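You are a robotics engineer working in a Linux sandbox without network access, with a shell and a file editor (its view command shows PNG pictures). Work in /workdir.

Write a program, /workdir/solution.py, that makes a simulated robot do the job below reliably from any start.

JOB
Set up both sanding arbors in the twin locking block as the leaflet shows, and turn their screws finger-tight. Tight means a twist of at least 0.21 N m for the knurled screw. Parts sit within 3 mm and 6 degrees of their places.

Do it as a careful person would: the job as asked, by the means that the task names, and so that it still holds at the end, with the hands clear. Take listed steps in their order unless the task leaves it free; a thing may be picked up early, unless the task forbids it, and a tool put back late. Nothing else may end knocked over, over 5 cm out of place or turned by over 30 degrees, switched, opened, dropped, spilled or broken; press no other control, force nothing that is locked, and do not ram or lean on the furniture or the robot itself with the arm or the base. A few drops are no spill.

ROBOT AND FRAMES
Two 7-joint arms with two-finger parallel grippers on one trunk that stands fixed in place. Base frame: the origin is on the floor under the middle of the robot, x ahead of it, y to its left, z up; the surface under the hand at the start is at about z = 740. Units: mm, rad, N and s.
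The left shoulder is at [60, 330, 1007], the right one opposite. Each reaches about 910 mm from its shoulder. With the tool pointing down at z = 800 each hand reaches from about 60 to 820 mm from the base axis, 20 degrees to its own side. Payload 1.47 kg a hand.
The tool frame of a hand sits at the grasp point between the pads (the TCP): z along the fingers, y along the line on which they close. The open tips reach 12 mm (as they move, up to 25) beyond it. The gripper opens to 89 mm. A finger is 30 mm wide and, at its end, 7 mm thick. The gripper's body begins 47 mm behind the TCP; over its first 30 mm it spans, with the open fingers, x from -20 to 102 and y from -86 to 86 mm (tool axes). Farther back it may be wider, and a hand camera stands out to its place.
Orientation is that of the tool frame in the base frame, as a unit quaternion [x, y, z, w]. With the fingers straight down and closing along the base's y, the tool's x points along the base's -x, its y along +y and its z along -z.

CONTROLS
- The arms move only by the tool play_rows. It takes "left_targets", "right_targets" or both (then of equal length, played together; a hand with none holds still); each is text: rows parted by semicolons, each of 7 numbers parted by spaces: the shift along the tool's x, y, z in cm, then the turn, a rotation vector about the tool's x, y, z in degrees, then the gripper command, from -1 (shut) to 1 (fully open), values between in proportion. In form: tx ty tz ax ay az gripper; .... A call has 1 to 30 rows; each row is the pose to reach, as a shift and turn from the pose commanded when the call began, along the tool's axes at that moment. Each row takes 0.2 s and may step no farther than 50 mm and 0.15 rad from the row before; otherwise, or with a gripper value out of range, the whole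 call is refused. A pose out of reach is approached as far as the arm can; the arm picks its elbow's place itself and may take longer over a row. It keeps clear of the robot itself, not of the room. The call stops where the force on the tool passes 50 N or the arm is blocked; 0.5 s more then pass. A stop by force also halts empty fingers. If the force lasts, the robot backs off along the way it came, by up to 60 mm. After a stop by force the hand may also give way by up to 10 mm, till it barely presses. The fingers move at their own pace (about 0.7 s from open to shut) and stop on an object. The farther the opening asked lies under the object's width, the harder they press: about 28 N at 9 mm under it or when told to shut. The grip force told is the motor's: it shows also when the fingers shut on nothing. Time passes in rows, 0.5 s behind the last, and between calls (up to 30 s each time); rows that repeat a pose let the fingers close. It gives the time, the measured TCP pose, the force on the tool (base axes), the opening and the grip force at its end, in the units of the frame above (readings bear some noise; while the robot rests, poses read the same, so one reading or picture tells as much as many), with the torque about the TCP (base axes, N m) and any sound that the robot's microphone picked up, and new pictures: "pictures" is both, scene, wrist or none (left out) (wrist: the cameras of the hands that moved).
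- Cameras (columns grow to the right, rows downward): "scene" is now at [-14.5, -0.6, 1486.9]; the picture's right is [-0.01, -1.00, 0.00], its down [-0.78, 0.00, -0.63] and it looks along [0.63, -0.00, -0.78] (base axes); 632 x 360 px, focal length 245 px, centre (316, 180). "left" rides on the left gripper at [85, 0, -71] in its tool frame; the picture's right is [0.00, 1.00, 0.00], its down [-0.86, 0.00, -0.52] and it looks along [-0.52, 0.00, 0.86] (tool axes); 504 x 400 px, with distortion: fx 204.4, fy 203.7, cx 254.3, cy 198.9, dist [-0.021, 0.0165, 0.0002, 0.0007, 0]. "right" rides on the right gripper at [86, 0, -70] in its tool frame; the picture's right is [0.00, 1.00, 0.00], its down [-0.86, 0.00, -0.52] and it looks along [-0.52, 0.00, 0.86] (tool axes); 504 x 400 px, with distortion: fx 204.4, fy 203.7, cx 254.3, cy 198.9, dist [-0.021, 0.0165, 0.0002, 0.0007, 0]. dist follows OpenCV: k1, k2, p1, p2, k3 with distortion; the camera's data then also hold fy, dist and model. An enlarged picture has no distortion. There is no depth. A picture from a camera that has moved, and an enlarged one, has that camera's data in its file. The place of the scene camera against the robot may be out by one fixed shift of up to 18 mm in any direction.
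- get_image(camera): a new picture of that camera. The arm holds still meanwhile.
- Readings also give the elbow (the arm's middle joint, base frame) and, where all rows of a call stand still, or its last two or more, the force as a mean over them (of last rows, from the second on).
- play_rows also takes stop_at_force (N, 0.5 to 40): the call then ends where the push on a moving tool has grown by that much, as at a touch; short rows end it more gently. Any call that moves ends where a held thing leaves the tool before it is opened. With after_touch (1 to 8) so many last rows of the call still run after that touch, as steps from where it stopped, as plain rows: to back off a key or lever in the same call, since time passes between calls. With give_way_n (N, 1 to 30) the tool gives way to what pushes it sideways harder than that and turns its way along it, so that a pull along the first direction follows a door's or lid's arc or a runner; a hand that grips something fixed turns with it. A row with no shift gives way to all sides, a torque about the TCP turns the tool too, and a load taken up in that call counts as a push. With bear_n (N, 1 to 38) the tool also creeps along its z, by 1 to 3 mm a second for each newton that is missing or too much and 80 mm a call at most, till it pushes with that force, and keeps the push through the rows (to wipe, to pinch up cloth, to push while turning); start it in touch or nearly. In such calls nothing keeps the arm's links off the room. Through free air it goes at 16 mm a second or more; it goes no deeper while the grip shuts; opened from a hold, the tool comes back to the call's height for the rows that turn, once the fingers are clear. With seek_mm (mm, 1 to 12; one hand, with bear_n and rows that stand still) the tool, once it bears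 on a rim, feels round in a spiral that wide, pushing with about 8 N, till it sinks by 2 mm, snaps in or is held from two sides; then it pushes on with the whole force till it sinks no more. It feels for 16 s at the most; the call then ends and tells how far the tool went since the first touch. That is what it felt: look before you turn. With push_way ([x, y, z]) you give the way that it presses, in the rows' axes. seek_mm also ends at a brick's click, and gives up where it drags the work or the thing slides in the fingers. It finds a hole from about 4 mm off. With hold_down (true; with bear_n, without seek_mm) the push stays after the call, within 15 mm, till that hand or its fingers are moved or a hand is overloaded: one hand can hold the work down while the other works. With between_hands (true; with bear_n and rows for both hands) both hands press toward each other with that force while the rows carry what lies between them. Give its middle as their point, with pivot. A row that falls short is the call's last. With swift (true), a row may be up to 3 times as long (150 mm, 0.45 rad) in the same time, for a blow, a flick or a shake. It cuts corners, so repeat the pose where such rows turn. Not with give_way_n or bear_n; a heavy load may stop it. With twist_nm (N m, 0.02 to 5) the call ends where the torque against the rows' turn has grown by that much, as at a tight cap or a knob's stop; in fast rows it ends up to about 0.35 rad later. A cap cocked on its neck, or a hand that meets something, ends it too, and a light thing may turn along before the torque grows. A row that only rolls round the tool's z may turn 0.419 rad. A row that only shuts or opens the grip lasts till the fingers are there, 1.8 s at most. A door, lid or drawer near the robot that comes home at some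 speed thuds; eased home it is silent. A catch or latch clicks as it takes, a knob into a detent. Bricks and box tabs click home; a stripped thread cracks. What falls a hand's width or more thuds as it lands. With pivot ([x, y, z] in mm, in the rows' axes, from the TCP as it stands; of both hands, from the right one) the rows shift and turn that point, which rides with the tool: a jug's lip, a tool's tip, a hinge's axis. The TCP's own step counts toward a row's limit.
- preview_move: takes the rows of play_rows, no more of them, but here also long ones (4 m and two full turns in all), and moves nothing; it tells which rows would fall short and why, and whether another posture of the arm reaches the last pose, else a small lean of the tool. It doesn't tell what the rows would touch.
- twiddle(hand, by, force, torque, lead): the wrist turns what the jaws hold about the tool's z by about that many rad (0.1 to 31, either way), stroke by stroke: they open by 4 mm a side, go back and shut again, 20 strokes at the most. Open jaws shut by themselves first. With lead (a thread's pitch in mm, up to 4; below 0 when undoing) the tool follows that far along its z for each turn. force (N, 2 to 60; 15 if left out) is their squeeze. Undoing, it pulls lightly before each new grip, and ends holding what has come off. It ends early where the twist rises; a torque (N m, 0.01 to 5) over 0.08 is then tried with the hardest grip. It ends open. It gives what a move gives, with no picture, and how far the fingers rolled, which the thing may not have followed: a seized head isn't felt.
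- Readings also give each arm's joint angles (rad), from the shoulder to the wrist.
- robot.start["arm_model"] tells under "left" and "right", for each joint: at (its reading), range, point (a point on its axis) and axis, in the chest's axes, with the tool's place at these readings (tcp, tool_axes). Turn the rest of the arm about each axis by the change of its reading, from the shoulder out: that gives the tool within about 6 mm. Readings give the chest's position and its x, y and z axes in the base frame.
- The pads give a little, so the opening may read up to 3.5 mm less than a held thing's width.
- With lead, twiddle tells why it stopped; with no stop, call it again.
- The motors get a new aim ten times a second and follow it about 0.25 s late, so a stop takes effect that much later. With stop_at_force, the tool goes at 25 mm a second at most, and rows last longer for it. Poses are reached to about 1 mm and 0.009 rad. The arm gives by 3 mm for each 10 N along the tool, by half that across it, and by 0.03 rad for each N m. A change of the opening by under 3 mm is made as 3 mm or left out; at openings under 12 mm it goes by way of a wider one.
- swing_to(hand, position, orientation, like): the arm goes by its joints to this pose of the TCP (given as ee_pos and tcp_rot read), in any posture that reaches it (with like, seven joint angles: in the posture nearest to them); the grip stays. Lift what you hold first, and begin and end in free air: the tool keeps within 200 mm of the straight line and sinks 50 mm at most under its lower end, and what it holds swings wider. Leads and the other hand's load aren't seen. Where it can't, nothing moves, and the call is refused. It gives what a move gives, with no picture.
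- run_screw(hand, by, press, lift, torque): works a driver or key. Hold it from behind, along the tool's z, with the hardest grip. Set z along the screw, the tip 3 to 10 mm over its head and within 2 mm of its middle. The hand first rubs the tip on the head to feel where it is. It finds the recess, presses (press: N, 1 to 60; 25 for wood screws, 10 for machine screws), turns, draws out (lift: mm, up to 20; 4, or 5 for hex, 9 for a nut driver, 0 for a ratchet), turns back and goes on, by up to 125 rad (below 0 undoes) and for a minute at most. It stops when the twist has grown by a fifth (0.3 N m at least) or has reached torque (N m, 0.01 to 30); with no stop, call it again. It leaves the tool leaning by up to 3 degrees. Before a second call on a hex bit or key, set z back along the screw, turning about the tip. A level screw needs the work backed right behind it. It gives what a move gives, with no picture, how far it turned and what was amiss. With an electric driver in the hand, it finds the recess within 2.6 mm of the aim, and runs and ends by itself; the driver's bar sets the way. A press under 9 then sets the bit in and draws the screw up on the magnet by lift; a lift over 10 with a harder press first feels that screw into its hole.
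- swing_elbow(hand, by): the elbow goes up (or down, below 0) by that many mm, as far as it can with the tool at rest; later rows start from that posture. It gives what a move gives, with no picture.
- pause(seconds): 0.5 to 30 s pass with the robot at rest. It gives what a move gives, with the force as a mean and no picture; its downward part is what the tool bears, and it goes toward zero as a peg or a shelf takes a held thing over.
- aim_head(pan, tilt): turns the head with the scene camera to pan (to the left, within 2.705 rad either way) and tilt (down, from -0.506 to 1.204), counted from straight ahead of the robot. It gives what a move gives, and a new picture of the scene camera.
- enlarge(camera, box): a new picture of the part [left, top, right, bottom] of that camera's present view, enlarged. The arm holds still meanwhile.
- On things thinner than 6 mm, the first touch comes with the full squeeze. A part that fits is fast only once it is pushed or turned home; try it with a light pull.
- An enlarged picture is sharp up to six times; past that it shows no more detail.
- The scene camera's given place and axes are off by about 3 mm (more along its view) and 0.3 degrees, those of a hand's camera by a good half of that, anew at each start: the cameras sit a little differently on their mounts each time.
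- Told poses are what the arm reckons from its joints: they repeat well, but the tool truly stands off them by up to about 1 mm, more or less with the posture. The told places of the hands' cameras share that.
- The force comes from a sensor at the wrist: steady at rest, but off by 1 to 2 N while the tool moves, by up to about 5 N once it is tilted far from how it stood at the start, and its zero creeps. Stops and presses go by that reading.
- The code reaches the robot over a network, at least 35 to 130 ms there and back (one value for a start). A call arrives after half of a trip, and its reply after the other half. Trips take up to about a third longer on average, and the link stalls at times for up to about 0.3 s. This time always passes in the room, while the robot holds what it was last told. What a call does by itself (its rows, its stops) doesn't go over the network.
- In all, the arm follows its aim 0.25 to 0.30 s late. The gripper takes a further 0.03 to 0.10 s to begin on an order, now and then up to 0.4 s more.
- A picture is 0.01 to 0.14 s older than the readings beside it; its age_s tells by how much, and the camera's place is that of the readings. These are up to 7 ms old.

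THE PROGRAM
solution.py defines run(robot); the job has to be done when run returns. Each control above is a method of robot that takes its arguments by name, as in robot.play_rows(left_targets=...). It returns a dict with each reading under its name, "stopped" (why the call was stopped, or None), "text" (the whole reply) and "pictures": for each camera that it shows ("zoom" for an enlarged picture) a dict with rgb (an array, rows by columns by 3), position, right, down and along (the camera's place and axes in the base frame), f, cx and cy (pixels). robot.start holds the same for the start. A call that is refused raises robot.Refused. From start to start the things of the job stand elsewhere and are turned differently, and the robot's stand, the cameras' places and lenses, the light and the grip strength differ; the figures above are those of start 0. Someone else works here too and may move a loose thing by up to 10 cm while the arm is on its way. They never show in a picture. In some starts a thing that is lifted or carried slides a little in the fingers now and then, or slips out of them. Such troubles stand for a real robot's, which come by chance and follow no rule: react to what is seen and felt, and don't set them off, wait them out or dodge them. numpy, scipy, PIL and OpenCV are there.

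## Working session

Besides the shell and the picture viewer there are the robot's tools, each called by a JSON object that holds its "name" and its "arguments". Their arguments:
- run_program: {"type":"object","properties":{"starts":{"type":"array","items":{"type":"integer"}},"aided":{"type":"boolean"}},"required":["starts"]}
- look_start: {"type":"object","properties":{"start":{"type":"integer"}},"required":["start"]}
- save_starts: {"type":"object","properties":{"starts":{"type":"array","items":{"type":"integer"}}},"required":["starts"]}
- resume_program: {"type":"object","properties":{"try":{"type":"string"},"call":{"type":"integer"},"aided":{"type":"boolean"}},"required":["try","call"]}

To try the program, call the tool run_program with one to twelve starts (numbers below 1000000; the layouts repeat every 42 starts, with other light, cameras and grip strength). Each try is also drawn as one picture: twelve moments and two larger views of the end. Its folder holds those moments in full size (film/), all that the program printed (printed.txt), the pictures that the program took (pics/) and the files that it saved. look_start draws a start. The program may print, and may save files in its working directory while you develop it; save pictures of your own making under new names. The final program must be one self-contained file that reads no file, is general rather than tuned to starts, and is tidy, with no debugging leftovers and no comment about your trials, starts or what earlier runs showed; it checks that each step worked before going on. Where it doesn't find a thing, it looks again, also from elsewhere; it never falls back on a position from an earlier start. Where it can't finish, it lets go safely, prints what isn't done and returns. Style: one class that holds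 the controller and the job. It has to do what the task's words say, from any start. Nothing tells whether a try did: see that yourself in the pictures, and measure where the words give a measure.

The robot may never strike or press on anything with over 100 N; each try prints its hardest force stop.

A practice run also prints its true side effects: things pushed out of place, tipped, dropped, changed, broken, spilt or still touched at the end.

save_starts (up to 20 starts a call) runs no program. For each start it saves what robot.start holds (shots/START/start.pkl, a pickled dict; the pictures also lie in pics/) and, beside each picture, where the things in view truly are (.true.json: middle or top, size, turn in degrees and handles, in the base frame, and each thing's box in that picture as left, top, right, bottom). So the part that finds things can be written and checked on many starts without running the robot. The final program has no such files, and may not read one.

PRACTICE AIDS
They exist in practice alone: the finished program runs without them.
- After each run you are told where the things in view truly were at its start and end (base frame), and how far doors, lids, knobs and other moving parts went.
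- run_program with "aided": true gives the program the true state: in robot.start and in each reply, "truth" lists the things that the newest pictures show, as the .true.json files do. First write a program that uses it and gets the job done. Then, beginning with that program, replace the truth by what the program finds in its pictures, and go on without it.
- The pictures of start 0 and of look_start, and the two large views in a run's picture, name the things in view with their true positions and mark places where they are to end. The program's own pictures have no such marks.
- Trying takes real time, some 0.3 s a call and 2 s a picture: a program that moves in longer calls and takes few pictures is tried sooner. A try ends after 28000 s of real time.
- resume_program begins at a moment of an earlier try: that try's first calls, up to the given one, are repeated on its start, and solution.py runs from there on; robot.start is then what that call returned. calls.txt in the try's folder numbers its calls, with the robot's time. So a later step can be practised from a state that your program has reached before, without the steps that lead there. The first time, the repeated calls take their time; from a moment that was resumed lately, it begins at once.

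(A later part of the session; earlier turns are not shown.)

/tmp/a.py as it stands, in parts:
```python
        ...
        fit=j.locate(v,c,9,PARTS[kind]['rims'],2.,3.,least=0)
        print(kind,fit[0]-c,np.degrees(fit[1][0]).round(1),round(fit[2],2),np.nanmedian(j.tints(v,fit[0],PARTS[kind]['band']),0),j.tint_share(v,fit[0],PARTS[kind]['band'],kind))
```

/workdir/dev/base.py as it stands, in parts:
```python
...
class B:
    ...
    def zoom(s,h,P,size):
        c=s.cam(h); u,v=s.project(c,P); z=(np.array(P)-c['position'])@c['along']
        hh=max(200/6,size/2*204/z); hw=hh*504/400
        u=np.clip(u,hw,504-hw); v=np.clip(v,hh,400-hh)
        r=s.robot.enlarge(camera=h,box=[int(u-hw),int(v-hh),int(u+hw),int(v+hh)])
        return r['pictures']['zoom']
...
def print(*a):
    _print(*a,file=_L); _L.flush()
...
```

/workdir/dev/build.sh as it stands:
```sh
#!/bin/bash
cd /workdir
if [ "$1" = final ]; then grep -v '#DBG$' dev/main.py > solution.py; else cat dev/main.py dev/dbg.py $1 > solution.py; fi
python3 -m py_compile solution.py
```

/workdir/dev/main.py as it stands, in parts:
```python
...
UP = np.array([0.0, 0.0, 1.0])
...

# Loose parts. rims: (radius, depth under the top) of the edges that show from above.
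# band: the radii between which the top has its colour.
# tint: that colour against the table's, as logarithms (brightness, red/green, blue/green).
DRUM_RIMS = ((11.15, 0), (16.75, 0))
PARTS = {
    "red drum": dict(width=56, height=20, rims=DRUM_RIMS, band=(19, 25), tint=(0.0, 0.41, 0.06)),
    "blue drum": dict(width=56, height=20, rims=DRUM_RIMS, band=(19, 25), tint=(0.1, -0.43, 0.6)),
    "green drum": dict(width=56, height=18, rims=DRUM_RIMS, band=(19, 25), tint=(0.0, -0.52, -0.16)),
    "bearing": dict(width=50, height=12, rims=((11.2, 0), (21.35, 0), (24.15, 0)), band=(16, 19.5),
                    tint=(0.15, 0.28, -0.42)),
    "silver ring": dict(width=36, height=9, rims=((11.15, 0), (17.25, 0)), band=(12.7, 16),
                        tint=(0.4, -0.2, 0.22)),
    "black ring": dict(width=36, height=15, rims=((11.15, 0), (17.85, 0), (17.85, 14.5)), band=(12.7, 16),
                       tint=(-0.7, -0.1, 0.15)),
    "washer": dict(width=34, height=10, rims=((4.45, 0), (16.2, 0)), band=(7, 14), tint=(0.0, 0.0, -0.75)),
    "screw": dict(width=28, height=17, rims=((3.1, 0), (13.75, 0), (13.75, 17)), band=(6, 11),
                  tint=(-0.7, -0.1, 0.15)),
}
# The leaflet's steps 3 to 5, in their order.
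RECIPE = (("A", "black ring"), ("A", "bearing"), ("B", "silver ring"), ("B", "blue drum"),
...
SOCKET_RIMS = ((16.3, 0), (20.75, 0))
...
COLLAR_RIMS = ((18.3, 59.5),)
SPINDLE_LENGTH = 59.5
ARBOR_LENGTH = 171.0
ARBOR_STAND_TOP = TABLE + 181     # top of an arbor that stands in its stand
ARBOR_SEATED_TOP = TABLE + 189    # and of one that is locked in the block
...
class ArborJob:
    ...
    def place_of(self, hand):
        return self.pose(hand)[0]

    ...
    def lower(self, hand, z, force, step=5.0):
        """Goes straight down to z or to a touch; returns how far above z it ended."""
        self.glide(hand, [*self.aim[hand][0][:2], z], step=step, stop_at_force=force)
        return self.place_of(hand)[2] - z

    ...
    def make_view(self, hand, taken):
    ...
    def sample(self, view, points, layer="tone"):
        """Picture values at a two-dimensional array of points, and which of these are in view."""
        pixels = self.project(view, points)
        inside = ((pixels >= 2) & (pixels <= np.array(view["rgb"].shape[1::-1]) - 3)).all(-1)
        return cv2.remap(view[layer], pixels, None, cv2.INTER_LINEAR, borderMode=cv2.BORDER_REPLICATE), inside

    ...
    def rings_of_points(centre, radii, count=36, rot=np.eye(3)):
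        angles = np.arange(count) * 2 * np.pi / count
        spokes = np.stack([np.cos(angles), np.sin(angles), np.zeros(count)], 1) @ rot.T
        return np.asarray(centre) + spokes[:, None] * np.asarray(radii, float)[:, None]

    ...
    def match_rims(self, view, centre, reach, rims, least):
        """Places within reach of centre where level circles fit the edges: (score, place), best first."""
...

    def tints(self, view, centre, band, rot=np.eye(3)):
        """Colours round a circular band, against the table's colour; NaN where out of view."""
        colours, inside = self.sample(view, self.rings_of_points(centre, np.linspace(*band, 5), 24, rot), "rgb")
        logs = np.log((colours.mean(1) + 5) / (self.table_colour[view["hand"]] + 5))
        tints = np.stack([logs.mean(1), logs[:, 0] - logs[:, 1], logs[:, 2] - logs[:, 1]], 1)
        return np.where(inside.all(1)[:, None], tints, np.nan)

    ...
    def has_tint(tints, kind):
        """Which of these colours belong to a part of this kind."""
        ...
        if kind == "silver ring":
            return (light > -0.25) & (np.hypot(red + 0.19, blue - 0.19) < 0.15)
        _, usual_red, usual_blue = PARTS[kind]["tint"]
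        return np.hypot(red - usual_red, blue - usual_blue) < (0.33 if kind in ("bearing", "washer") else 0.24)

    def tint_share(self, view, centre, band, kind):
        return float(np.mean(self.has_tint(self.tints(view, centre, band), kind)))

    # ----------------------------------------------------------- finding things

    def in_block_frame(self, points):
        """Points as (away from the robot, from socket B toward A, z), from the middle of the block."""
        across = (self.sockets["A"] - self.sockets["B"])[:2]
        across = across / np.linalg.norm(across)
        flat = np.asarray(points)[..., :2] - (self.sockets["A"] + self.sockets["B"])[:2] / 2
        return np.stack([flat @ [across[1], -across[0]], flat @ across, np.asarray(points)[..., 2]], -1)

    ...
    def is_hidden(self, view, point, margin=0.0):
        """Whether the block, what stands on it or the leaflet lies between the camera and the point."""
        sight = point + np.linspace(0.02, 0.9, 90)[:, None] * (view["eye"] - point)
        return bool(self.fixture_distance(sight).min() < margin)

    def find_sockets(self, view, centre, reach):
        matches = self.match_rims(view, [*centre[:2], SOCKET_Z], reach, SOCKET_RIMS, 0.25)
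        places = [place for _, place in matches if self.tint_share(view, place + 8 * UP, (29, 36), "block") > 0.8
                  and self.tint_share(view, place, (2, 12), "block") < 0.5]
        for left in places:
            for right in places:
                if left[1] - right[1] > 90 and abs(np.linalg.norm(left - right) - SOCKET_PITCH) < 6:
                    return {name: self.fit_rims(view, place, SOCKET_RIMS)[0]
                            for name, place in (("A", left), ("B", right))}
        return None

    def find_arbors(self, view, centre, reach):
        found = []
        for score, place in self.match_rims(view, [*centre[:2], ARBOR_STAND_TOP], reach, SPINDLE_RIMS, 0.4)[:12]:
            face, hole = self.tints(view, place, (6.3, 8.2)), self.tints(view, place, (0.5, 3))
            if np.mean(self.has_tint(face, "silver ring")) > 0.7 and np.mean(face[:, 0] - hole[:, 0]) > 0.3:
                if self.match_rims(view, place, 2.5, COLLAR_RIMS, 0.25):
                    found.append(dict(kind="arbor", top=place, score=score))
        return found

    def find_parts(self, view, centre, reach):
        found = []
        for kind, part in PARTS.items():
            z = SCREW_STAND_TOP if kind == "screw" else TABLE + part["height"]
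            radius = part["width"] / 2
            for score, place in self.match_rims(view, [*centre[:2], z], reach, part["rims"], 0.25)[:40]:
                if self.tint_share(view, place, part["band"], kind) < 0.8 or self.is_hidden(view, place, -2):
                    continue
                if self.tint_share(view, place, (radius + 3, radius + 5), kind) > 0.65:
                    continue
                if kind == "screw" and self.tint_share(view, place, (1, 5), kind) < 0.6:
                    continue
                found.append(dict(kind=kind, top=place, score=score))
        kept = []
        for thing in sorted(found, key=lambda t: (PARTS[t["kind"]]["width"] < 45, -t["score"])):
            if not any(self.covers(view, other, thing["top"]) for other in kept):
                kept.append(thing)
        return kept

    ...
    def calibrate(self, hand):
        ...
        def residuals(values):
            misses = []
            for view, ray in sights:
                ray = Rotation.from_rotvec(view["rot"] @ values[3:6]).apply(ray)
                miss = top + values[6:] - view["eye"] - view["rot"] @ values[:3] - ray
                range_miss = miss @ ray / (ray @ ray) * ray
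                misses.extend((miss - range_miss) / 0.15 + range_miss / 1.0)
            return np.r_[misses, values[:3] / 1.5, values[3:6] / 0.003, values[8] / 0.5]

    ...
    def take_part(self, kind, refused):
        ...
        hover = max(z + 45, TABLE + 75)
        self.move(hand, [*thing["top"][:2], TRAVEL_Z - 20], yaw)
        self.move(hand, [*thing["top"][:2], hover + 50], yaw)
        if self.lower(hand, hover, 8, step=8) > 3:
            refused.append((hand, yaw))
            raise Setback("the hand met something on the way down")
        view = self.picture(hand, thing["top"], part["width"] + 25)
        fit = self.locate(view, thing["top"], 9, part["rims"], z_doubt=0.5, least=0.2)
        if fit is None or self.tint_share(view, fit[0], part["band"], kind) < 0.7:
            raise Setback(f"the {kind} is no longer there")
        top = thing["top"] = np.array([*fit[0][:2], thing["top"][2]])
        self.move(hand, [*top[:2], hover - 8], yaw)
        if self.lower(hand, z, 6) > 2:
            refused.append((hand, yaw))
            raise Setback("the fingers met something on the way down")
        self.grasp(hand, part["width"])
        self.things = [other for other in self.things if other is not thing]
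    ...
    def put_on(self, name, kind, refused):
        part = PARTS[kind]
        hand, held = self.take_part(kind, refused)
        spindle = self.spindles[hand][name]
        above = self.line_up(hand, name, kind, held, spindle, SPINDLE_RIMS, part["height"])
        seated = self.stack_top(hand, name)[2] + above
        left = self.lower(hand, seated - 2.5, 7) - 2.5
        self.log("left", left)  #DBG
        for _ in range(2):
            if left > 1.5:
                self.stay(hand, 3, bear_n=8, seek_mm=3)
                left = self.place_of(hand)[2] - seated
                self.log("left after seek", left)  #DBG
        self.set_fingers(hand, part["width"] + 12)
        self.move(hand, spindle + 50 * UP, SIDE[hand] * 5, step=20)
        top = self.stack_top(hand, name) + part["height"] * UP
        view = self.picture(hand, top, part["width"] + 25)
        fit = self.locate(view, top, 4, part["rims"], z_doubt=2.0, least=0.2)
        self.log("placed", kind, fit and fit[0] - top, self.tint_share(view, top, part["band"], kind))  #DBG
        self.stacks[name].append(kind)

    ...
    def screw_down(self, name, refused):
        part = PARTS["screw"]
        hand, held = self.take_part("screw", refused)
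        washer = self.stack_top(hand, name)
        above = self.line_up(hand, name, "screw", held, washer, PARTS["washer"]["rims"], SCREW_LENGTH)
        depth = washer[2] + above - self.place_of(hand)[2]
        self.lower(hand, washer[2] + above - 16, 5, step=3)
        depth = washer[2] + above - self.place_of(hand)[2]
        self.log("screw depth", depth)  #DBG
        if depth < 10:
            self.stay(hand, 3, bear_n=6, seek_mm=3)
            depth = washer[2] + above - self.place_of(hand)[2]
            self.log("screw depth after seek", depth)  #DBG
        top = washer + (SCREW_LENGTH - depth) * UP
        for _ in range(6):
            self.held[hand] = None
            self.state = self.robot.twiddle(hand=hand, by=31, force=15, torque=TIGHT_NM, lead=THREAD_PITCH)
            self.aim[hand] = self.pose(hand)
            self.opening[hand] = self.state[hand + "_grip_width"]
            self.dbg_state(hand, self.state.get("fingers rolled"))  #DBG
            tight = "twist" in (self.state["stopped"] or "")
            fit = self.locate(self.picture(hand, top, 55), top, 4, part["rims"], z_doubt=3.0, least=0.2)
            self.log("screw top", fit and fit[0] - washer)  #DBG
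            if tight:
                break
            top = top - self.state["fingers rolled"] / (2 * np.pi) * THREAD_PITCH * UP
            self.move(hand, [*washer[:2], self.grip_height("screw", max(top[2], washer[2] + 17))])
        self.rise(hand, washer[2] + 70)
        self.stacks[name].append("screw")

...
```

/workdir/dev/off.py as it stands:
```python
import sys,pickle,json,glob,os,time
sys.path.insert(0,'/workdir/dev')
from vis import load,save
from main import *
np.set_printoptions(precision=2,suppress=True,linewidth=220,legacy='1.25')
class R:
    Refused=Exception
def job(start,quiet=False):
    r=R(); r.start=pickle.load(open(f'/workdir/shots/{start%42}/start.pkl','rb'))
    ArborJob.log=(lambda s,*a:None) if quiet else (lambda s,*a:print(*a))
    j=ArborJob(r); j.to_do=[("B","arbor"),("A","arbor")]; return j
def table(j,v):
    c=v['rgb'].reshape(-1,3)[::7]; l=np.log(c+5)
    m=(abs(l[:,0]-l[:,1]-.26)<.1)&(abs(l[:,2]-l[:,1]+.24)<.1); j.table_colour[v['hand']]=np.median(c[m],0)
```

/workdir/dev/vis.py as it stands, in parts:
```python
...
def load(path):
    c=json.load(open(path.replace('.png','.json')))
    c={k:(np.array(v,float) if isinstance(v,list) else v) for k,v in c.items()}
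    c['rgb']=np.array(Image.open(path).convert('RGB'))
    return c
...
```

```bash
cd /workdir && sed -n 450,585p dev/main.py
```

```text
    def take_stock(self, view, centre, reach):
        """Replaces what is known about this patch of the table by what the picture shows."""
        arbors = self.find_arbors(view, centre, reach) if len(self.to_do_of("arbor")) else []
        arbors = [arbor for arbor in arbors if self.fixture_distance(arbor["top"][None])[0] > 15]
        parts = [part for part in self.find_parts(view, centre, reach)
                 if not any(self.covers(view, arbor, part["top"]) for arbor in arbors)]
        found = arbors + parts

        def is_outdated(thing):
            if any(np.linalg.norm(thing["top"] - new["top"]) < 22 for new in found):
                return True
            return ((np.abs(thing["top"] - centre)[:2] < np.asarray(reach) - 5).all()
                    and self.sample(view, self.rings_of_points(thing["top"], [30.0], 8))[1].all()
                    and not self.is_hidden(view, thing["top"], 15))

        self.things = [thing for thing in self.things if not is_outdated(thing)] + found
        for kind, pitch in (("arbor", 90), ("screw", 60)):
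            tops = [thing["top"] for thing in self.things if thing["kind"] == kind]
            if len(tops) == 2 and abs(np.linalg.norm(tops[0] - tops[1]) - pitch) < 8:
                self.stands[kind] = tops
        self.log("stock", [(t["kind"], t["top"][:2].round().tolist(), round(t["score"], 2)) for t in found])  #DBG

    def to_do_of(self, kind):
        return [step for step in self.to_do if step[1] == kind]

    def overview(self, hand, x, y):
        """A picture from high above (x, y), and the patch of table that it shows."""
        self.opening[hand] = 89.0
        self.travel(hand, np.array([x - 25, y, TABLE + 360]))
        view = self.picture(hand, [x - 25, y, TABLE], 500)
        if hand not in self.table_colour:
            patch = self.rings_of_points([x - 40, y, TABLE], np.linspace(10, 110, 40), 120)
            colours, inside = self.sample(view, patch, "rgb")
            logs = np.log(colours[inside] + 5)
            brown = (np.abs(logs[:, 0] - logs[:, 1] - 0.26) < 0.16) & (np.abs(logs[:, 2] - logs[:, 1] + 0.24) < 0.16)
            self.table_colour[hand] = np.median(colours[inside][brown if brown.mean() > 0.15 else slice(None)], 0)
        return view, np.array([x + 20, y, TABLE]), np.array([250.0, 300.0])

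    def survey(self, x=545.0, y=200.0):
        views = [self.overview(hand, x, SIDE[hand] * y) for hand in SIDE]
        for view, centre, reach in views:
            self.sockets = self.sockets or self.find_sockets(view, centre, reach) or {}
        if self.sockets:
            for view, centre, reach in views:
                self.take_stock(view, centre, reach)

    def known(self, kind):
        return [thing for thing in self.things if thing["kind"] == kind]

    def search(self, found):
        """Looks over the table from one place after another until found() holds."""
        for x, y in ((545, 200), (480, 60), (620, 300), (620, 100), (470, 330)):
            if found():
                return True
            self.survey(x, y)
        return bool(found())

    # -------------------------------------------------------------- keeping clear

    @staticmethod
    def box_distance(points, middle, half, top):
        """Signed distance from points to an upright box that stands on the table."""
        beyond = np.concatenate([np.abs(points[:, :2] - middle) - half, points[:, 2:] - top], 1)
        return np.linalg.norm(np.maximum(beyond, 0), axis=1) + np.minimum(beyond.max(1), 0)

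    @staticmethod
    def post_distance(points, middle, radius, top):
        beyond = np.stack([np.linalg.norm(points[:, :2] - middle[:2], axis=1) - radius, points[:, 2] - top], 1)
        return np.linalg.norm(np.maximum(beyond, 0), axis=1) + np.minimum(beyond.max(1), 0)

    def fixture_distance(self, points):
        """Distance to the block, the arbors in it, and the leaflet with its shelf behind it."""
        local = self.in_block_frame(points)
        slope = (local[:, 2] - (TABLE + 80) - (local[:, 0] - 92) * 1.373) / 1.7
        distances = [self.box_distance(local, [0, 0], [45, 132], TABLE + 10),
                     self.box_distance(local, [190, 0], [102, 218], TABLE + 80),
                     np.maximum(self.box_distance(local, [189, 0], [97, 210], TABLE + 345), slope)]
        for name, across in (("A", SOCKET_PITCH / 2), ("B", -SOCKET_PITCH / 2)):
            distances.append(self.box_distance(local, [0, across], [40, 40], TABLE + 98))
            if (name, "arbor") not in self.to_do:
                distances.append(self.post_distance(local, [0, across], 28, ARBOR_SEATED_TOP + 24))
        return np.min(distances, 0)

    def clearance(self, points, ignoring):
        distances = [self.fixture_distance(points)]
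        for thing in self.things:
            if thing is not ignoring:
                radius = 20 if thing["kind"] == "arbor" else PARTS[thing["kind"]]["width"] / 2
                distances.append(self.post_distance(points, thing["top"], radius, thing["top"][2]))
        for kind, half, top in (("arbor", [85, 40], TABLE + 80), ("screw", [55, 20], TABLE + 26)):
            if kind in self.stands and (ignoring is None or ignoring["kind"] != kind):
                first, second = self.stands[kind]
                frame = self.turn("z", np.degrees(np.arctan2(*(second - first)[1::-1])))
                distances.append(self.box_distance((points - (first + second) / 2 * [1, 1, 0]) @ frame, [0, 0], half, top))
        return float(np.min(distances))

    def hand_points(self, opening):
        """Points on the undersides of the fingers, linkage, body and camera, in the tool frame."""
        inner, knuckle = opening / 2, 60 + 0.3 * opening
        slabs = ((-15, 15, inner, inner + 7, self.tip_length(opening)), (-15, 15, inner, inner + 15, 6),
                 (-12, 12, inner, inner + 22, -8), (-12, 12, inner, inner + 36, -28), (-7, 7, 40, knuckle, -42),
                 (-24, 24, 0, 54, -46), (-38, 38, 0, 54, -85), (-60, -35, 0, 24, -85), (68, 112, 0, 17, -50),
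                 (37, 70, 0, 7, -85), (-48, 48, 0, 62, -135))
        points = [(x, sign * y, z) for x0, x1, y0, y1, z in slabs for sign in (1, -1)
                  for x in np.linspace(x0, x1, int((x1 - x0) / 8) + 2)
                  for y in np.linspace(y0, y1, int((y1 - y0) / 8) + 2)]
        return np.array(points)

    def plan_grasp(self, hand, thing, z, width, refused=()):
        """The yaw and opening that leave most room round the hand: (merit, yaw, opening)."""
        plans = []
        for spare in (14, 9):
            points = self.hand_points(width + spare)
            for turn in np.arange(-20, 165, 5):
                yaw = SIDE[hand] * turn
                if any(hand == other and abs(yaw - old) < 25 for other, old in refused):
                    continue
                room = self.clearance(points @ (self.turn("z", yaw) @ DOWN).T + [*thing["top"][:2], z], thing)
                plans.append((min(room, 12) - abs(turn - 5) / 40 - (14 - spare) / 2.5, yaw, width + spare))
        return max(plans, default=(-99.0, 0.0, width + 14))

    def grip_height(self, kind, top):
        """The TCP's height for taking a part with the finger tips just short of its underside."""
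        part = PARTS[kind]
        squeezed, short = (50, 3.0) if "drum" in kind else (part["width"], 3.0 if kind == "screw" else 1.3)
        return top - part["height"] + self.tip_length(squeezed) + short

    # ------------------------------------------------------------------- arbors

    def flats_yaw(self, view, top):
        """The direction in which the flats of an arbor's flanges face, and how clearly they show."""
        toward = np.degrees(np.arctan2(*(view["eye"] - top)[1::-1]))
        yaws, along = toward + np.arange(-75, 75.1, 1.0), np.linspace(-9.5, 9.5, 20)
        normals = np.stack([np.cos(np.radians(yaws)), np.sin(np.radians(yaws)), 0 * yaws], 1)
        tangents = np.cross(UP, normals)
```

```bash
cd /workdir && python3 - <<'E'
import re
s=open('dev/main.py').read()
old=s[s.index('# Loose parts.'):s.index("# The leaflet's steps")]
new='''# Loose parts. rims: (radius, depth under the top) of the edges that show from above.
# band: the radii between which the top has its colour.
DRUM_RIMS = ((11.15, 0), (16.75, 0))
PARTS = {
    "red drum": dict(width=56, height=20, rims=DRUM_RIMS, band=(19, 25), colour="red"),
    "blue drum": dict(width=56, height=20, rims=DRUM_RIMS, band=(19, 25), colour="blue"),
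    "green drum": dict(width=56, height=18, rims=DRUM_RIMS, band=(19, 25), colour="green"),
    "bearing": dict(width=50, height=12, rims=((11.2, 0), (21.35, 0), (24.15, 0)), band=(16, 19.5), colour="orange"),
    "silver ring": dict(width=36, height=9, rims=((11.15, 0), (17.25, 0)), band=(12.7, 16), colour="steel"),
    "black ring": dict(width=36, height=15, rims=((11.15, 0), (17.85, 0), (17.85, 14.5)), band=(12.7, 16),
                       colour="black"),
    "washer": dict(width=34, height=10, rims=((4.45, 0), (16.2, 0)), band=(7, 14), colour="yellow"),
    "screw": dict(width=28, height=17, rims=((3.1, 0), (13.75, 0), (13.75, 17)), band=(6, 11), colour="black"),
}
# Colours as (hue, its tolerance, least saturation) in the plane of log(red/green) and log(blue/green).
HUES = {"red": (-14, 24, 0.35), "blue": (125, 35, 0.25), "green": (-135, 35, 0.25),
        "orange": (-55, 22, 0.42), "yellow": (-80, 24, 0.55)}
'''
s=s.replace(old,new)
old=s[s.index('    def tints('):s.index("    # ----------------------------------------------------------- finding things")]
new='''    def tints(self, view, points):
        """Mean colours along each row of points as logarithms: brightness against the table's,
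        red over green and blue over green against steel's. NaN where a row is out of view."""
        colours, inside = self.sample(view, points, "rgb")
        logs = np.log((colours.mean(1) + 5) / (self.table_colour[view["hand"]] + 5))
        tints = np.stack([logs.mean(1), logs[:, 0] - logs[:, 1] + 0.19, logs[:, 2] - logs[:, 1] - 0.2], 1)
        return np.where(inside.all(1)[:, None], tints, np.nan)

    def band_tints(self, view, centre, band):
        return self.tints(view, self.rings_of_points(centre, np.linspace(*band, 5), 24))

    @staticmethod
    def has_colour(tints, colour):
        light, red, blue = np.moveaxis(tints, -1, 0)
        if colour == "black":
            return (light < -0.35) & (red < 0.22) & (blue > -0.22)
        if colour == "steel":
            return (light > -0.25) & (np.hypot(red, blue) < 0.15)
        hue, tolerance, least = HUES[colour]
        off_hue = (np.degrees(np.arctan2(blue, red)) - hue + 180) % 360 - 180
        return (np.abs(off_hue) < tolerance) & (np.hypot(red, blue) > least)

    def colour_share(self, view, centre, band, colour):
        """The share of a circular band that has this colour."""
        return float(np.mean(self.has_colour(self.band_tints(view, centre, band), colour)))

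    def looks_like(self, view, top, kind):
        return self.colour_share(view, top, PARTS[kind]["band"], PARTS[kind]["colour"])

'''
s=s.replace(old,new)
s=s.replace('''self.tint_share(view, place + 8 * UP, (29, 36), "block") > 0.8
                  and self.tint_share(view, place, (2, 12), "block") < 0.5]''','''self.colour_share(view, place + 8 * UP, (29, 36), "yellow") > 0.8
                  and self.colour_share(view, place, (2, 12), "yellow") < 0.5]''')
s=s.replace('''            face, hole = self.tints(view, place, (6.3, 8.2)), self.tints(view, place, (0.5, 3))
            if np.mean(self.has_tint(face, "silver ring")) > 0.7 and np.mean(face[:, 0] - hole[:, 0]) > 0.3:
                if self.match_rims(view, place, 2.5, COLLAR_RIMS, 0.25):
''','''            face, hole = self.band_tints(view, place, (6.3, 8.2)), self.band_tints(view, place, (0.5, 3))
            collar = self.band_tints(view, place - SPINDLE_LENGTH * UP, (13, 17))
            self.log("  . arbor?", place, score, np.mean(self.has_colour(face, "steel")), np.mean(face[:, 0] - hole[:, 0]), np.mean(np.hypot(*collar.T[1:]) < 0.15), np.median(collar, 0))  #DBG
            if np.mean(self.has_colour(face, "steel")) > 0.7 and np.mean(face[:, 0] - hole[:, 0]) > 0.3:
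                if np.mean(np.hypot(*collar.T[1:]) < 0.15) > 0.8 and self.match_rims(view, place, 2.5, COLLAR_RIMS, 0.25):
''')
s=s.replace('''                if self.tint_share(view, place, part["band"], kind) < 0.8 or self.is_hidden(view, place, -2):
                    continue
                if self.tint_share(view, place, (radius + 3, radius + 5), kind) > 0.65:
                    continue
                if kind == "screw" and self.tint_share(view, place, (1, 5), kind) < 0.6:
                    continue
''','''                if self.looks_like(view, place, kind) < 0.8 or self.is_hidden(view, place, -2):
                    continue
                if (np.abs(self.in_block_frame(place)[:2]) < (52, 139)).all():
                    continue
                if self.colour_share(view, place, (radius + 3, radius + 5), part["colour"]) > 0.65:
                    continue
                if (self.colour_share(view, place, (4, 8), "black") > 0.6) != (kind == "screw") and part["colour"] == "black":
                    continue
''')
s=s.replace('self.tint_share(view, fit[0], part["band"], kind)','self.looks_like(view, fit[0], kind)').replace('self.tint_share(view, top, part["band"], kind)','self.looks_like(view, top, kind)')
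s=s.replace('part["rims"], 0.25)[:40]','part["rims"], 0.33)[:40]')
s=s.replace("ARBOR_LENGTH = 171.0\n","")
s=s.replace('''        depth = washer[2] + above - self.place_of(hand)[2]
        self.lower(hand, washer[2] + above - 16, 5, step=3)''','''        self.lower(hand, washer[2] + above - 16, 5, step=3)''')
s=s.replace("values[:3] / 1.5, values[3:6] / 0.003","values[:3] / 2.0, values[3:6] / 0.004")
open('dev/main.py','w').write(s)
t=open('/tmp/a.py').read()
t=t.replace("np.nanmedian(j.tints(v,fit[0],PARTS[kind]['band']),0),j.tint_share(v,fit[0],PARTS[kind]['band'],kind))","np.nanmedian(j.band_tints(v,fit[0],PARTS[kind]['band']),0),j.looks_like(v,fit[0],kind))")
open('/tmp/a.py','w').write(t)
E
grep -n tint_share dev/main.py; python3 /tmp/a.py
```

```text
NoneTraceback (most recent call last):
  File "/tmp/a.py", line 10, in <module>
    for v,y in zip(V,(200,-200)): j.take_stock(v,np.array([560,y,740.]),np.array([250,300.]))
                                  ~~~~~~~~~~~~^^^^^^^^^^^^^^^^^^^^^^^^^^^^^^^^^^^^^^^^^^^^^^^
  File "/workdir/dev/main.py", line 460, in take_stock
    arbors = [arbor for arbor in arbors if self.fixture_distance(arbor["top"][None])[0] > 15]
                                           ~~~~~~~~~~~~~~~~~~~~~^^^^^^^^^^^^^^^^^^^^
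  File "/workdir/dev/main.py", line 529, in fixture_distance
    local = self.in_block_frame(points)
  File "/workdir/dev/main.py", line 391, in in_block_frame
    across = (self.sockets["A"] - self.sockets["B"])[:2]
              ~~~~~~~~~~~~^^^^^
TypeError: 'NoneType' object is not subscriptable
```

```bash
cd /workdir && cat > /tmp/b.py <<'E'
import sys; sys.path.insert(0,'/workdir/dev')
from off import *
for s in (9,7,10):
    d=f'/workdir/runs/007_start{s}/'; j=job(s,True)
    Z=sorted(glob.glob(d+'pics/*zoom.png'))
    V=[j.make_view(h,load(f)) for h,f in zip(['left','right'],Z)]
    for v in V: table(j,v)
    for v in V+[j.make_view('left',load(Z[6]))]:
        m=j.match_rims(v,[560,0,828.],np.array([250,300.]),SOCKET_RIMS,0.25)
        for sc,p in m[:3]:
            t=np.nanmedian(j.band_tints(v,p+8*UP,(29,36)),0)
            print(s,round(sc,2),p,t,np.degrees(np.arctan2(t[2],t[1])).round(),np.nanmedian(j.band_tints(v,p,(2,12)),0))
E
python3 /tmp/b.py 2>&1 | grep -v Warn
```

```text
9 0.98 [437.6 156.  828. ] [ 0.    0.18 -0.2 ] -47.0 [-0.05  0.14 -0.12]
9 0.76 [442.4  76.8 828. ] [ 0.01  0.19 -0.22] -49.0 [ 0.08  0.05 -0.04]
9 0.71 [469.6  25.6 828. ] [-0.03  0.21 -0.21] -46.0 [-0.1   0.18 -0.92]
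9 0.73 [ 471.2 -104.   828. ] [-0.01  0.19 -0.21] -47.0 [-0.48  0.1  -0.09]
9 0.66 [404.8 -89.6 828. ] [-0.01  0.18 -0.2 ] -47.0 [ 0.17  0.04 -0.03]
9 0.66 [ 535.2 -197.6  828. ] [-0.01  0.19 -0.23] -50.0 [ 0.04  0.07 -0.07]
9 0.89 [598.4  49.6 828. ] [ 0.35  0.23 -0.78] -74.0 [-1.43  0.34 -0.92]
9 0.89 [599.2 -83.2 828. ] [ 0.35  0.23 -0.8 ] -74.0 [-1.3   0.25 -0.36]
9 0.32 [ 554.4 -144.8  828. ] [ 0.12  0.19 -0.23] -49.0 [ 0.08  0.11 -0.11]
7 0.98 [437.6 136.8 828. ] [-0.01  0.19 -0.2 ] -47.0 [-0.04  0.14 -0.11]
7 0.79 [420.   48.8 828. ] [ 0.    0.19 -0.2 ] -46.0 [ 0.09  0.05 -0.05]
7 0.74 [472.8  55.2 828. ] [-0.02  0.2  -0.21] -46.0 [-0.03  0.18 -0.87]
7 0.64 [480.8 -80.8 828. ] [-0.02  0.2  -0.19] -45.0 [-0.5   0.1  -0.08]
7 0.62 [ 419.2 -291.2  828. ] [-0.04  0.17 -0.17] -45.0 [ 0.4   0.13 -0.04]
7 0.62 [ 437.6 -207.2  828. ] [-0.02  0.18 -0.2 ] -47.0 [ 0.21 -0.02  0.02]
7 0.9 [601.6 -84.8 828. ] [ 0.18  0.25 -0.8 ] -73.0 [-1.57  0.25 -0.33]
7 0.89 [601.6  48.  828. ] [ 0.1   0.25 -0.79] -72.0 [-1.75  0.36 -0.86]
7 0.32 [599.2  -6.4 828. ] [-0.22  0.26 -0.75] -71.0 [-0.9   0.1  -0.04]
10 0.97 [433.6 120.8 828. ] [ 0.01  0.2  -0.22] -48.0 [ 0.01  0.15 -0.14]
10 0.72 [428.8  48.  828. ] [ 0.04  0.19 -0.21] -47.0 [ 0.18  0.06 -0.05]
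10 0.67 [486.4  60.8 828. ] [-0.02  0.21 -0.21] -46.0 [-0.06  0.19 -0.9 ]
10 0.8 [472. -96. 828.] [-0.03  0.2  -0.21] -46.0 [-0.44  0.11 -0.1 ]
10 0.71 [484.  -13.6 828. ] [-0.09  0.21 -0.21] -46.0 [ 0.06  0.19 -0.94]
10 0.7 [ 476.8 -144.   828. ] [ 0.01  0.19 -0.21] -47.0 [ 0.23  0.05 -0.07]
10 0.89 [597.6 -84.  828. ] [ 0.22  0.25 -0.8 ] -73.0 [-1.52  0.27 -0.37]
10 0.88 [597.6  47.2 828. ] [ 0.15  0.26 -0.79] -72.0 [-1.65  0.37 -0.81]
10 0.31 [596.   -6.4 828. ] [-0.14  0.26 -0.77] -72.0 [-0.86  0.12 -0.07]
```

```bash
cd /workdir && sed -i 's/        return (np.abs(off_hue) < tolerance) \& (np.hypot(red, blue) > least)/        return (np.abs(off_hue) < tolerance) \& (np.hypot(red, blue) > least) \& (light > -0.9)/' dev/main.py && sed -i 's/j=job(s,True)/j=job(s,True); ArborJob.log=lambda s,*a: print(*a) if "arbor?" in str(a[0]) else None/' /tmp/a.py && python3 /tmp/a.py
```

```text
{'A': array([598.43,  49.74, 828.  ]), 'B': array([598.76, -82.93, 828.  ])}
  . arbor? [501.6 275.2 921. ] 0.9772639274597168 1.0 1.7973852 0.8333333333333334 [ 0.31 -0.03  0.04]
  . arbor? [426.4 165.6 921. ] 0.8557576537132263 1.0 0.7379114 0.25 [-0.05  0.17 -0.17]
  . arbor? [427.2 108.  921. ] 0.82039475440979 1.0 0.59986097 0.16666666666666666 [ 0.02  0.19 -0.22]
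  . arbor? [468.  143.2 921. ] 0.6328735947608948 0.0 0.59482723 0.0 [ 0.01  0.19 -0.22]
  . arbor? [448.   69.6 921. ] 0.6195670962333679 0.0 0.7241337 0.20833333333333334 [-0.02  0.19 -0.21]
  . arbor? [536.   89.6 921. ] 0.42026036977767944 0.0 nan 0.08333333333333333 [ 0.07  0.26 -0.9 ]
  . arbor? [ 496.  -195.2  921. ] 0.8840702772140503 1.0 0.43431294 0.125 [ 0.06  0.18 -0.24]
  . arbor? [ 480.  -266.4  921. ] 0.8671771287918091 1.0 0.87032443 0.0 [ 0.04  0.17 -0.23]
  . arbor? [ 423.2 -203.2  921. ] 0.8648595809936523 1.0 1.0024413 0.5416666666666666 [-0.05 -0.05  0.11]
  . arbor? [ 408.8 -255.2  921. ] 0.8443602323532104 1.0 1.1486881 0.08333333333333333 [-0.05  0.19 -0.17]
  . arbor? [ 400.  -117.6  921. ] 0.835779070854187 1.0 0.6863207 0.16666666666666666 [ 0.02  0.18 -0.19]
  . arbor? [ 448. -128.  921.] 0.6905590295791626 0.0 -0.30720857 0.20833333333333334 [-0.    0.19 -0.2 ]
  . arbor? [446.4 -89.6 921. ] 0.673159122467041 0.0 0.8455827 0.0 [-0.06  0.19 -0.21]
  . arbor? [ 534.4 -112.8  921. ] 0.4002675414085388 0.0 nan 0.08333333333333333 [-0.01  0.25 -0.86]
3.8777034282684326 [('arbor', [502.0, 275.0], 0.98), ('bearing', [448.0, 149.0], 0.99), ('silver ring', [451.0, 48.0], 0.99), ('washer', [519.0, 110.0], 0.98), ('red drum', [420.0, -301.0], 0.99), ('blue drum', [442.0, -211.0], 0.99), ('green drum', [540.0, -318.0], 0.98), ('silver ring', [404.0, -64.0], 0.99), ('washer', [484.0, -18.0], 0.99), ('silver ring', [570.0, -199.0], 0.98), ('screw', [481.0, -93.0], 0.62)]
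arbor [ 0.79  0.84 -0.64] 0.96 [-14.44   4.92] -14.0
arbor [0.85 0.59 0.01] 0.9 [-14.46   8.65] -14.0
arbor [ 0.87  1.09 -0.5 ] 0.95 [10.46  2.94] 11.0
arbor [1.02 1.21 0.17] 0.86 [10.74  5.31] 11.0
black ring [-0.58 -0.76  0.27] -0.6 0.63 [-0.81  0.07 -0.04] 1.0
bearing [-0.21 -1.19 -0.23] -0.2 0.98 [-0.11  0.54 -1.04] 1.0
silver ring [-0.8  -1.06 -0.26] 0.1 0.94 [ 0.3 -0.  -0. ] 1.0
red drum [-0.91 -0.44  0.18] -0.0 0.83 [-0.1   0.68 -0.17] 1.0
washer [-0.43 -0.85 -0.25] 0.1 1.0 [-0.15  0.21 -1.04] 1.0
blue drum [-0.86 -0.92 -0.08] -0.0 0.84 [-0.04 -0.34  0.41] 1.0
green drum [-0.74 -0.64  0.53] -0.0 0.83 [-0.1  -0.48 -0.43] 1.0
screw [ 0.59 -0.9  -0.81] 0.0 0.57 [-0.83  0.05 -0.03] 1.0
{'A': array([601.26,  47.77, 828.  ]), 'B': array([601.21, -84.99, 828.  ])}
  . arbor? [498.4 250.4 921. ] 0.9777553081512451 1.0 1.7464771 0.9166666666666666 [ 0.35 -0.02  0.03]
  . arbor? [425.6 151.2 921. ] 0.8863932490348816 1.0 0.8973296 0.16666666666666666 [-0.04  0.18 -0.18]
  . arbor? [411.2  86.4 921. ] 0.7986936569213867 1.0 0.71166176 0.16666666666666666 [ 0.01  0.19 -0.2 ]
  . arbor? [476.8 170.4 921. ] 0.6410369873046875 0.0 0.60362226 0.0 [ 0.02  0.19 -0.19]
  . arbor? [450.4  91.2 921. ] 0.6310051083564758 0.0 0.64655423 0.0 [-0.02  0.2  -0.21]
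  . arbor? [456.8  48.8 921. ] 0.612210214138031 0.0 -0.6086115 0.0 [-0.02  0.19 -0.21]
  . arbor? [454.4 208.  921. ] 0.5014037489891052 0.0 -0.13459788 0.0 [-0.14  0.21 -0.28]
  . arbor? [479.2 237.6 921. ] 0.42370861768722534 0.625 0.084002815 0.4166666666666667 [ 0.05  0.13 -0.11]
  . arbor? [ 470.4 -266.4  921. ] 0.9248677492141724 1.0 0.9915898 0.041666666666666664 [ 0.04  0.18 -0.21]
  . arbor? [ 412. -268.  921.] 0.9230656623840332 1.0 1.4013964 0.20833333333333334 [-0.04  0.19 -0.16]
  . arbor? [ 427.2 -207.2  921. ] 0.9107627868652344 1.0 1.031003 0.375 [-0.08 -0.02  0.03]
  . arbor? [ 442.4 -148.   921. ] 0.9017488360404968 1.0 0.80931664 0.16666666666666666 [ 0.    0.18 -0.19]
  . arbor? [ 476.8 -199.2  921. ] 0.9004478454589844 1.0 0.54405886 0.16666666666666666 [ 0.05  0.19 -0.22]
  . arbor? [410.4 -72.  921. ] 0.8087130188941956 1.0 0.65176207 0.041666666666666664 [-0.01  0.19 -0.19]
  . arbor? [ 455.2 -113.6  921. ] 0.6089708805084229 0.0 -0.42533144 0.25 [-0.02  0.18 -0.18]
  . arbor? [ 530.4 -215.2  921. ] 0.5866878628730774 0.0 0.17780542 0.0 [-0.    0.21 -0.24]
  . arbor? [448.  -66.4 921. ] 0.58484947681427 0.0 0.7012481 0.0 [-0.03  0.2  -0.21]
3.919032335281372 [('arbor', [498.0, 250.0], 0.98), ('bearing', [447.0, 125.0], 0.99), ('washer', [534.0, 157.0], 0.99), ('red drum', [424.0, -321.0], 0.99), ('blue drum', [450.0, -218.0], 0.98), ('green drum', [522.0, -318.0], 0.98), ('silver ring', [478.0, -117.0], 0.99), ('silver ring', [535.0, -206.0], 0.98), ('silver ring', [422.0, 14.0], 0.97), ('washer', [487.0, 22.0], 0.97), ('screw', [614.0, -230.0], 0.56), ('screw', [498.0, -61.0], 0.37)]
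arbor [ 3.83 -0.61 -0.79] 0.95 [27.08  4.45] 27.0
arbor [ 4.36 -0.53  0.08] 0.9 [26.89  5.8 ] 27.0
arbor [ 3.92 -0.88 -0.69] 0.94 [52.56  1.7 ] 52.0
arbor [ 4.55 -0.99 -0.33] 0.93 [52.81  1.65] 52.0
black ring [ 0.78 -1.89  0.86] -0.9 0.61 [-0.8   0.07 -0.04] 1.0
bearing [-0.02 -2.16  1.05] 0.1 0.95 [-0.06  0.56 -1.01] 1.0
silver ring [ 0.89 -2.38  1.14] 0.0 0.95 [ 0.25 -0.01  0.01] 1.0
red drum [ 0.45 -1.53  1.33] 0.1 0.83 [-0.09  0.68 -0.16] 1.0
blue drum [ 1.05 -2.28  1.04] 0.1 0.86 [-0.01 -0.35  0.43] 1.0
green drum [ 0.81 -1.95  0.98] 0.2 0.88 [-0.08 -0.5  -0.42] 1.0
washer [ 0.13 -2.07  1.5 ] 0.0 0.99 [-0.09  0.22 -1.02] 1.0
screw [ 1.39 -1.44 -0.47] -0.7 0.54 [-0.8   0.05 -0.01] 1.0
{'A': array([597.6 ,  47.12, 828.  ]), 'B': array([597.36, -83.88, 828.  ])}
  . arbor? [422.4 140.  921. ] 0.8655731678009033 1.0 0.8922878 0.16666666666666666 [-0.02  0.19 -0.2 ]
  . arbor? [417.6  86.4 921. ] 0.8095389008522034 1.0 0.7026593 0.125 [ 0.04  0.19 -0.22]
  . arbor? [484.  174.4 921. ] 0.6456096172332764 0.0 0.6082728 0.0 [ 0.03  0.19 -0.21]
  . arbor? [459.2  93.6 921. ] 0.640727162361145 0.0 0.5784313 0.0 [ 0.    0.2  -0.22]
  . arbor? [492.  240.8 921. ] 0.4454578757286072 0.0 -0.16829629 0.0 [-0.07  0.23 -0.28]
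  . arbor? [534.4  88.8 921. ] 0.41086089611053467 0.0 nan 0.08333333333333333 [-0.05  0.28 -0.87]
  . arbor? [ 453.6 -156.8  921. ] 0.9598788022994995 1.0 0.6996083 0.16666666666666666 [ 0.02  0.18 -0.2 ]
  . arbor? [ 472.  -208.8  921. ] 0.94749915599823 1.0 0.8450162 0.125 [ 0.01  0.16 -0.24]
  . arbor? [ 421.6 -252.   921. ] 0.9427255392074585 1.0 1.2796113 0.125 [-0.09  0.2  -0.18]
  . arbor? [ 408.  -191.2  921. ] 0.9396307468414307 1.0 0.9871504 0.16666666666666666 [ 0.12 -0.2   0.33]
  . arbor? [ 402.4 -137.6  921. ] 0.92689049243927 1.0 0.7668951 0.20833333333333334 [ 0.03  0.18 -0.21]
  . arbor? [416.  -71.2 921. ] 0.8465208411216736 1.0 0.59253365 0.0 [ 0.    0.19 -0.2 ]
  . arbor? [ 449.6 -124.8  921. ] 0.6873217821121216 0.0 -0.3442898 0.16666666666666666 [-0.03  0.19 -0.2 ]
  . arbor? [459.2 -60.8 921. ] 0.6511735320091248 0.0 0.69355655 0.0 [-0.07  0.21 -0.21]
  . arbor? [ 532.8 -264.   921. ] 0.5704119205474854 0.0 nan 0.0 [-0.01  0.21 -0.26]
  . arbor? [ 528.8 -156.   921. ] 0.44096213579177856 0.0 0.20674561 0.4166666666666667 [-0.7   0.19 -0.2 ]
  . arbor? [ 534.4 -111.2  921. ] 0.4386480748653412 0.0 nan 0.125 [-0.01  0.23 -0.75]
  . arbor? [ 499.2 -122.4  921. ] 0.40104377269744873 0.20833333333333334 -0.07037308 0.08333333333333333 [-0.08  0.2  -0.21]
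3.904066324234009 [('bearing', [442.0, 106.0], 0.99), ('washer', [547.0, 163.0], 0.98), ('red drum', [440.0, -294.0], 1.0), ('blue drum', [417.0, -191.0], 0.99), ('green drum', [525.0, -221.0], 0.99), ('silver ring', [409.0, -99.0], 1.0), ('silver ring', [497.0, -133.0], 0.99), ('silver ring', [432.0, 15.0], 0.99), ('washer', [505.0, 31.0], 0.99)]
arbor [ 2.63 -0.15 -4.87] 0.95 [5.36 6.7 ] 5.0
arbor [ 3.12 -1.01 -3.86] 0.86 [5.18 7.42] 5.0
arbor [ 1.85 -1.66 -4.67] 0.96 [30.24  3.99] 30.0
arbor [ 2.96 -1.44 -3.68] 0.89 [30.5   5.34] 30.0
black ring [-3.54  0.37  1.37] -0.9 0.61 [-0.75  0.07 -0.05] 1.0
bearing [-4.1   0.1   1.62] 0.3 0.91 [-0.    0.55 -1.  ] 1.0
silver ring [-3.92  0.18  1.82] 0.2 0.95 [ 0.26  0.02 -0.02] 1.0
red drum [-4.1   1.04  1.48] 0.2 0.86 [-0.06  0.67 -0.18] 1.0
blue drum [-3.84  0.55  2.36] 0.2 0.86 [-0.04 -0.35  0.41] 1.0
green drum [-3.53  0.45  1.68] 0.3 0.83 [-0.19 -0.47 -0.45] 1.0
washer [-4.38 -0.69  1.97] 0.0 0.96 [-0.22  0.25 -1.06] 1.0
screw [-0.33  0.34 -2.49] -3.5 0.49 [-0.86  0.06 -0.04] 1.0
```

```bash
cd /workdir && python3 - <<'E'
s=open('dev/main.py').read()
s=s.replace('''                if (self.colour_share(view, place, (4, 8), "black") > 0.6) != (kind == "screw") and part["colour"] == "black":
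''','''                if kind == "screw" and self.colour_share(view, place, (1, 5), "black") < 0.6:
''')
s=s.replace('''            self.log("  . arbor?", place, score, np.mean(self.has_colour(face, "steel")), np.mean(face[:, 0] - hole[:, 0]), np.mean(np.hypot(*collar.T[1:]) < 0.15), np.median(collar, 0))  #DBG
''','')
s=s.replace("np.mean(np.hypot(*collar.T[1:]) < 0.15) > 0.8 and","np.mean(np.hypot(*collar.T[1:]) < 0.15) > 0.65 and")
open('dev/main.py','w').write(s)
E
python3 /tmp/a.py | grep "\[(" ; dev/build.sh
```

```text
3.9846084117889404 [('arbor', [502.0, 275.0], 0.98), ('bearing', [448.0, 149.0], 0.99), ('silver ring', [451.0, 48.0], 0.99), ('washer', [519.0, 110.0], 0.98), ('red drum', [420.0, -301.0], 0.99), ('blue drum', [442.0, -211.0], 0.99), ('green drum', [540.0, -318.0], 0.98), ('silver ring', [404.0, -64.0], 0.99), ('washer', [484.0, -18.0], 0.99), ('silver ring', [570.0, -199.0], 0.98), ('black ring', [489.0, -83.0], 0.81)]
3.7863638401031494 [('arbor', [498.0, 250.0], 0.98), ('bearing', [447.0, 125.0], 0.99), ('washer', [534.0, 157.0], 0.99), ('red drum', [424.0, -321.0], 0.99), ('blue drum', [450.0, -218.0], 0.98), ('green drum', [522.0, -318.0], 0.98), ('silver ring', [478.0, -117.0], 0.99), ('silver ring', [535.0, -206.0], 0.98), ('silver ring', [422.0, 14.0], 0.97), ('washer', [487.0, 22.0], 0.97), ('black ring', [501.0, -54.0], 0.73), ('screw', [614.0, -230.0], 0.56)]
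3.9001083374023438 [('bearing', [442.0, 106.0], 0.99), ('washer', [547.0, 163.0], 0.98), ('red drum', [440.0, -294.0], 1.0), ('blue drum', [417.0, -191.0], 0.99), ('green drum', [525.0, -221.0], 0.99), ('silver ring', [409.0, -99.0], 1.0), ('silver ring', [497.0, -133.0], 0.99), ('silver ring', [432.0, 15.0], 0.99), ('washer', [505.0, 31.0], 0.99), ('black ring', [490.0, -73.0], 0.83)]
```

{"name": "run_program", "arguments": {"starts": [4,9]}}

```text
start 4: the program ran to its end; ended at 40 s after 33 calls; force stops 0; side effects: none; picture: runs/009_start4/film.png
truly, at the start (base frame, mm): long arbor middle [499.0, 245.0, 835.0], turned -78.0 degrees; black distance ring middle [491.0, -82.0, 747.0], turned 108.0 degrees; guide bearing middle [437.0, 145.0, 746.0], turned 87.0 degrees; silver distance ring middle [496.0, -158.0, 744.0], turned 68.0 degrees; red sanding drum middle [438.0, -320.0, 750.0], turned 59.0 degrees; cup washer middle [512.0, 106.0, 745.0], turned 57.0 degrees; long arbor middle [587.0, 263.0, 835.0], turned -53.0 degrees; silver distance ring middle [437.0, 37.0, 744.0], turned 62.0 degrees; blue sanding drum middle [424.0, -178.0, 750.0], turned 101.0 degrees; silver distance ring middle [418.0, -33.0, 744.0], turned 110.0 degrees; green polishing drum middle [571.0, -324.0, 749.0], turned 80.0 degrees; cup washer middle [498.0, -12.0, 745.0], turned 99.0 degrees; knurled screw middle [593.0, -189.0, 764.0], turned 90.0 degrees; knurled screw middle [593.0, -249.0, 764.0], turned 90.0 degrees; screw stand middle [593.0, -219.0, 753.0], turned -90.0 degrees; arbor stand middle [543.0, 254.0, 780.0], turned -78.0 degrees
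truly, at the end (base frame, mm): long arbor middle [499.0, 245.0, 835.0], turned -78.0 degrees; black distance ring middle [491.0, -82.0, 747.0], turned 108.0 degrees; guide bearing middle [437.0, 145.0, 746.0], turned 87.0 degrees; silver distance ring middle [496.0, -158.0, 744.0], turned 68.0 degrees; red sanding drum middle [438.0, -320.0, 750.0], turned 59.0 degrees; cup washer middle [512.0, 106.0, 745.0], turned 57.0 degrees; long arbor middle [587.0, 263.0, 835.0], turned -53.0 degrees; silver distance ring middle [437.0, 37.0, 744.0], turned 62.0 degrees; blue sanding drum middle [424.0, -178.0, 750.0], turned 101.0 degrees; silver distance ring middle [418.0, -33.0, 744.0], turned 110.0 degrees; green polishing drum middle [571.0, -324.0, 749.0], turned 80.0 degrees; cup washer middle [498.0, -12.0, 745.0], turned 99.0 degrees; knurled screw middle [593.0, -189.0, 764.0], turned 90.0 degrees; knurled screw middle [593.0, -249.0, 764.0], turned 90.0 degrees; brown mailer left inner wall middle [348.0, -524.0, 741.0], turned to 0.0 degrees (shut 90.0, open 0.0); left sprung finger middle [537.0, 620.0, 849.0], turned to -0.0 degrees (shut 0.0, open 16.0)
truly, parts that move: brown mailer left inner wall turns from 90 (shut) to 0 (open) degrees: 0 at the start, 0 to 0 on the way, 0 at the end; left sprung finger turns from 0 (shut) to 16 (open) degrees: -0 at the start, -0 to -0 on the way, -0 at the end
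Stopped: arbor for B: the left hand did not get where it was sent. Not done: arbor on B, arbor on A, black ring on A, bearing on A, silver ring on B, blue drum on B, silver ring on A, red drum on A, silver ring on B, green drum on B, washer on A, washer on B, screw on A, screw on B

start 9: the program ran to its end; ended at 77 s after 58 calls; force stops 0; side effects: long arbor is still touched; picture: runs/009_start9/film.png
truly, at the start (base frame, mm): long arbor middle [501.0, 274.0, 835.0], turned -104.0 degrees; black distance ring middle [489.0, -82.0, 747.0], turned 102.0 degrees; guide bearing middle [447.0, 148.0, 746.0], turned 105.0 degrees; silver distance ring middle [571.0, -198.0, 744.0], turned 95.0 degrees; red sanding drum middle [420.0, -300.0, 750.0], turned 82.0 degrees; cup washer middle [518.0, 110.0, 745.0], turned 87.0 degrees; long arbor middle [588.0, 252.0, 835.0], turned -79.0 degrees; silver distance ring middle [450.0, 48.0, 744.0], turned 95.0 degrees; blue sanding drum middle [443.0, -210.0, 750.0], turned 77.0 degrees; silver distance ring middle [404.0, -63.0, 744.0], turned 93.0 degrees; green polishing drum middle [540.0, -318.0, 749.0], turned 106.0 degrees; cup washer middle [485.0, -17.0, 745.0], turned 76.0 degrees; knurled screw middle [702.0, -276.0, 764.0], turned 84.0 degrees; knurled screw middle [696.0, -336.0, 764.0], turned 84.0 degrees; arbor stand middle [544.0, 263.0, 780.0], turned -104.0 degrees; scrap tray middle [518.0, 473.0, 755.0], turned -90.0 degrees
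truly, at the end (base frame, mm): long arbor middle [598.0, -83.0, 843.0], turned -86.0 degrees; black distance ring middle [489.0, -82.0, 747.0], turned 102.0 degrees; guide bearing middle [447.0, 148.0, 746.0], turned 105.0 degrees; silver distance ring middle [571.0, -198.0, 744.0], turned 95.0 degrees; red sanding drum middle [420.0, -300.0, 750.0], turned 82.0 degrees; cup washer middle [518.0, 110.0, 745.0], turned 87.0 degrees; long arbor middle [349.0, 401.0, 1021.0], turned -102.0 degrees; silver distance ring middle [450.0, 48.0, 744.0], turned 95.0 degrees; blue sanding drum middle [443.0, -210.0, 750.0], turned 77.0 degrees; silver distance ring middle [404.0, -63.0, 744.0], turned 93.0 degrees; green polishing drum middle [540.0, -318.0, 749.0], turned 106.0 degrees; cup washer middle [485.0, -17.0, 745.0], turned 76.0 degrees; knurled screw middle [702.0, -276.0, 764.0], turned 84.0 degrees; knurled screw middle [696.0, -336.0, 764.0], turned 84.0 degrees; brown mailer left inner wall middle [348.0, -524.0, 741.0], turned to 0.0 degrees (shut 90.0, open 0.0); left sprung finger middle [537.0, 620.0, 849.0], turned to -0.0 degrees (shut 0.0, open 16.0)
truly, parts that move: brown mailer left inner wall turns from 90 (shut) to 0 (open) degrees: 0 at the start, 0 to 0 on the way, 0 at the end; left sprung finger turns from 0 (shut) to 16 (open) degrees: -0 at the start, -0 to -0 on the way, -0 at the end
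Stopped: arbor for B: socket B is not free. Not done: arbor on B, arbor on A, black ring on A, bearing on A, silver ring on B, blue drum on B, silver ring on A, red drum on A, silver ring on B, green drum on B, washer on A, washer on B, screw on A, screw on B
```

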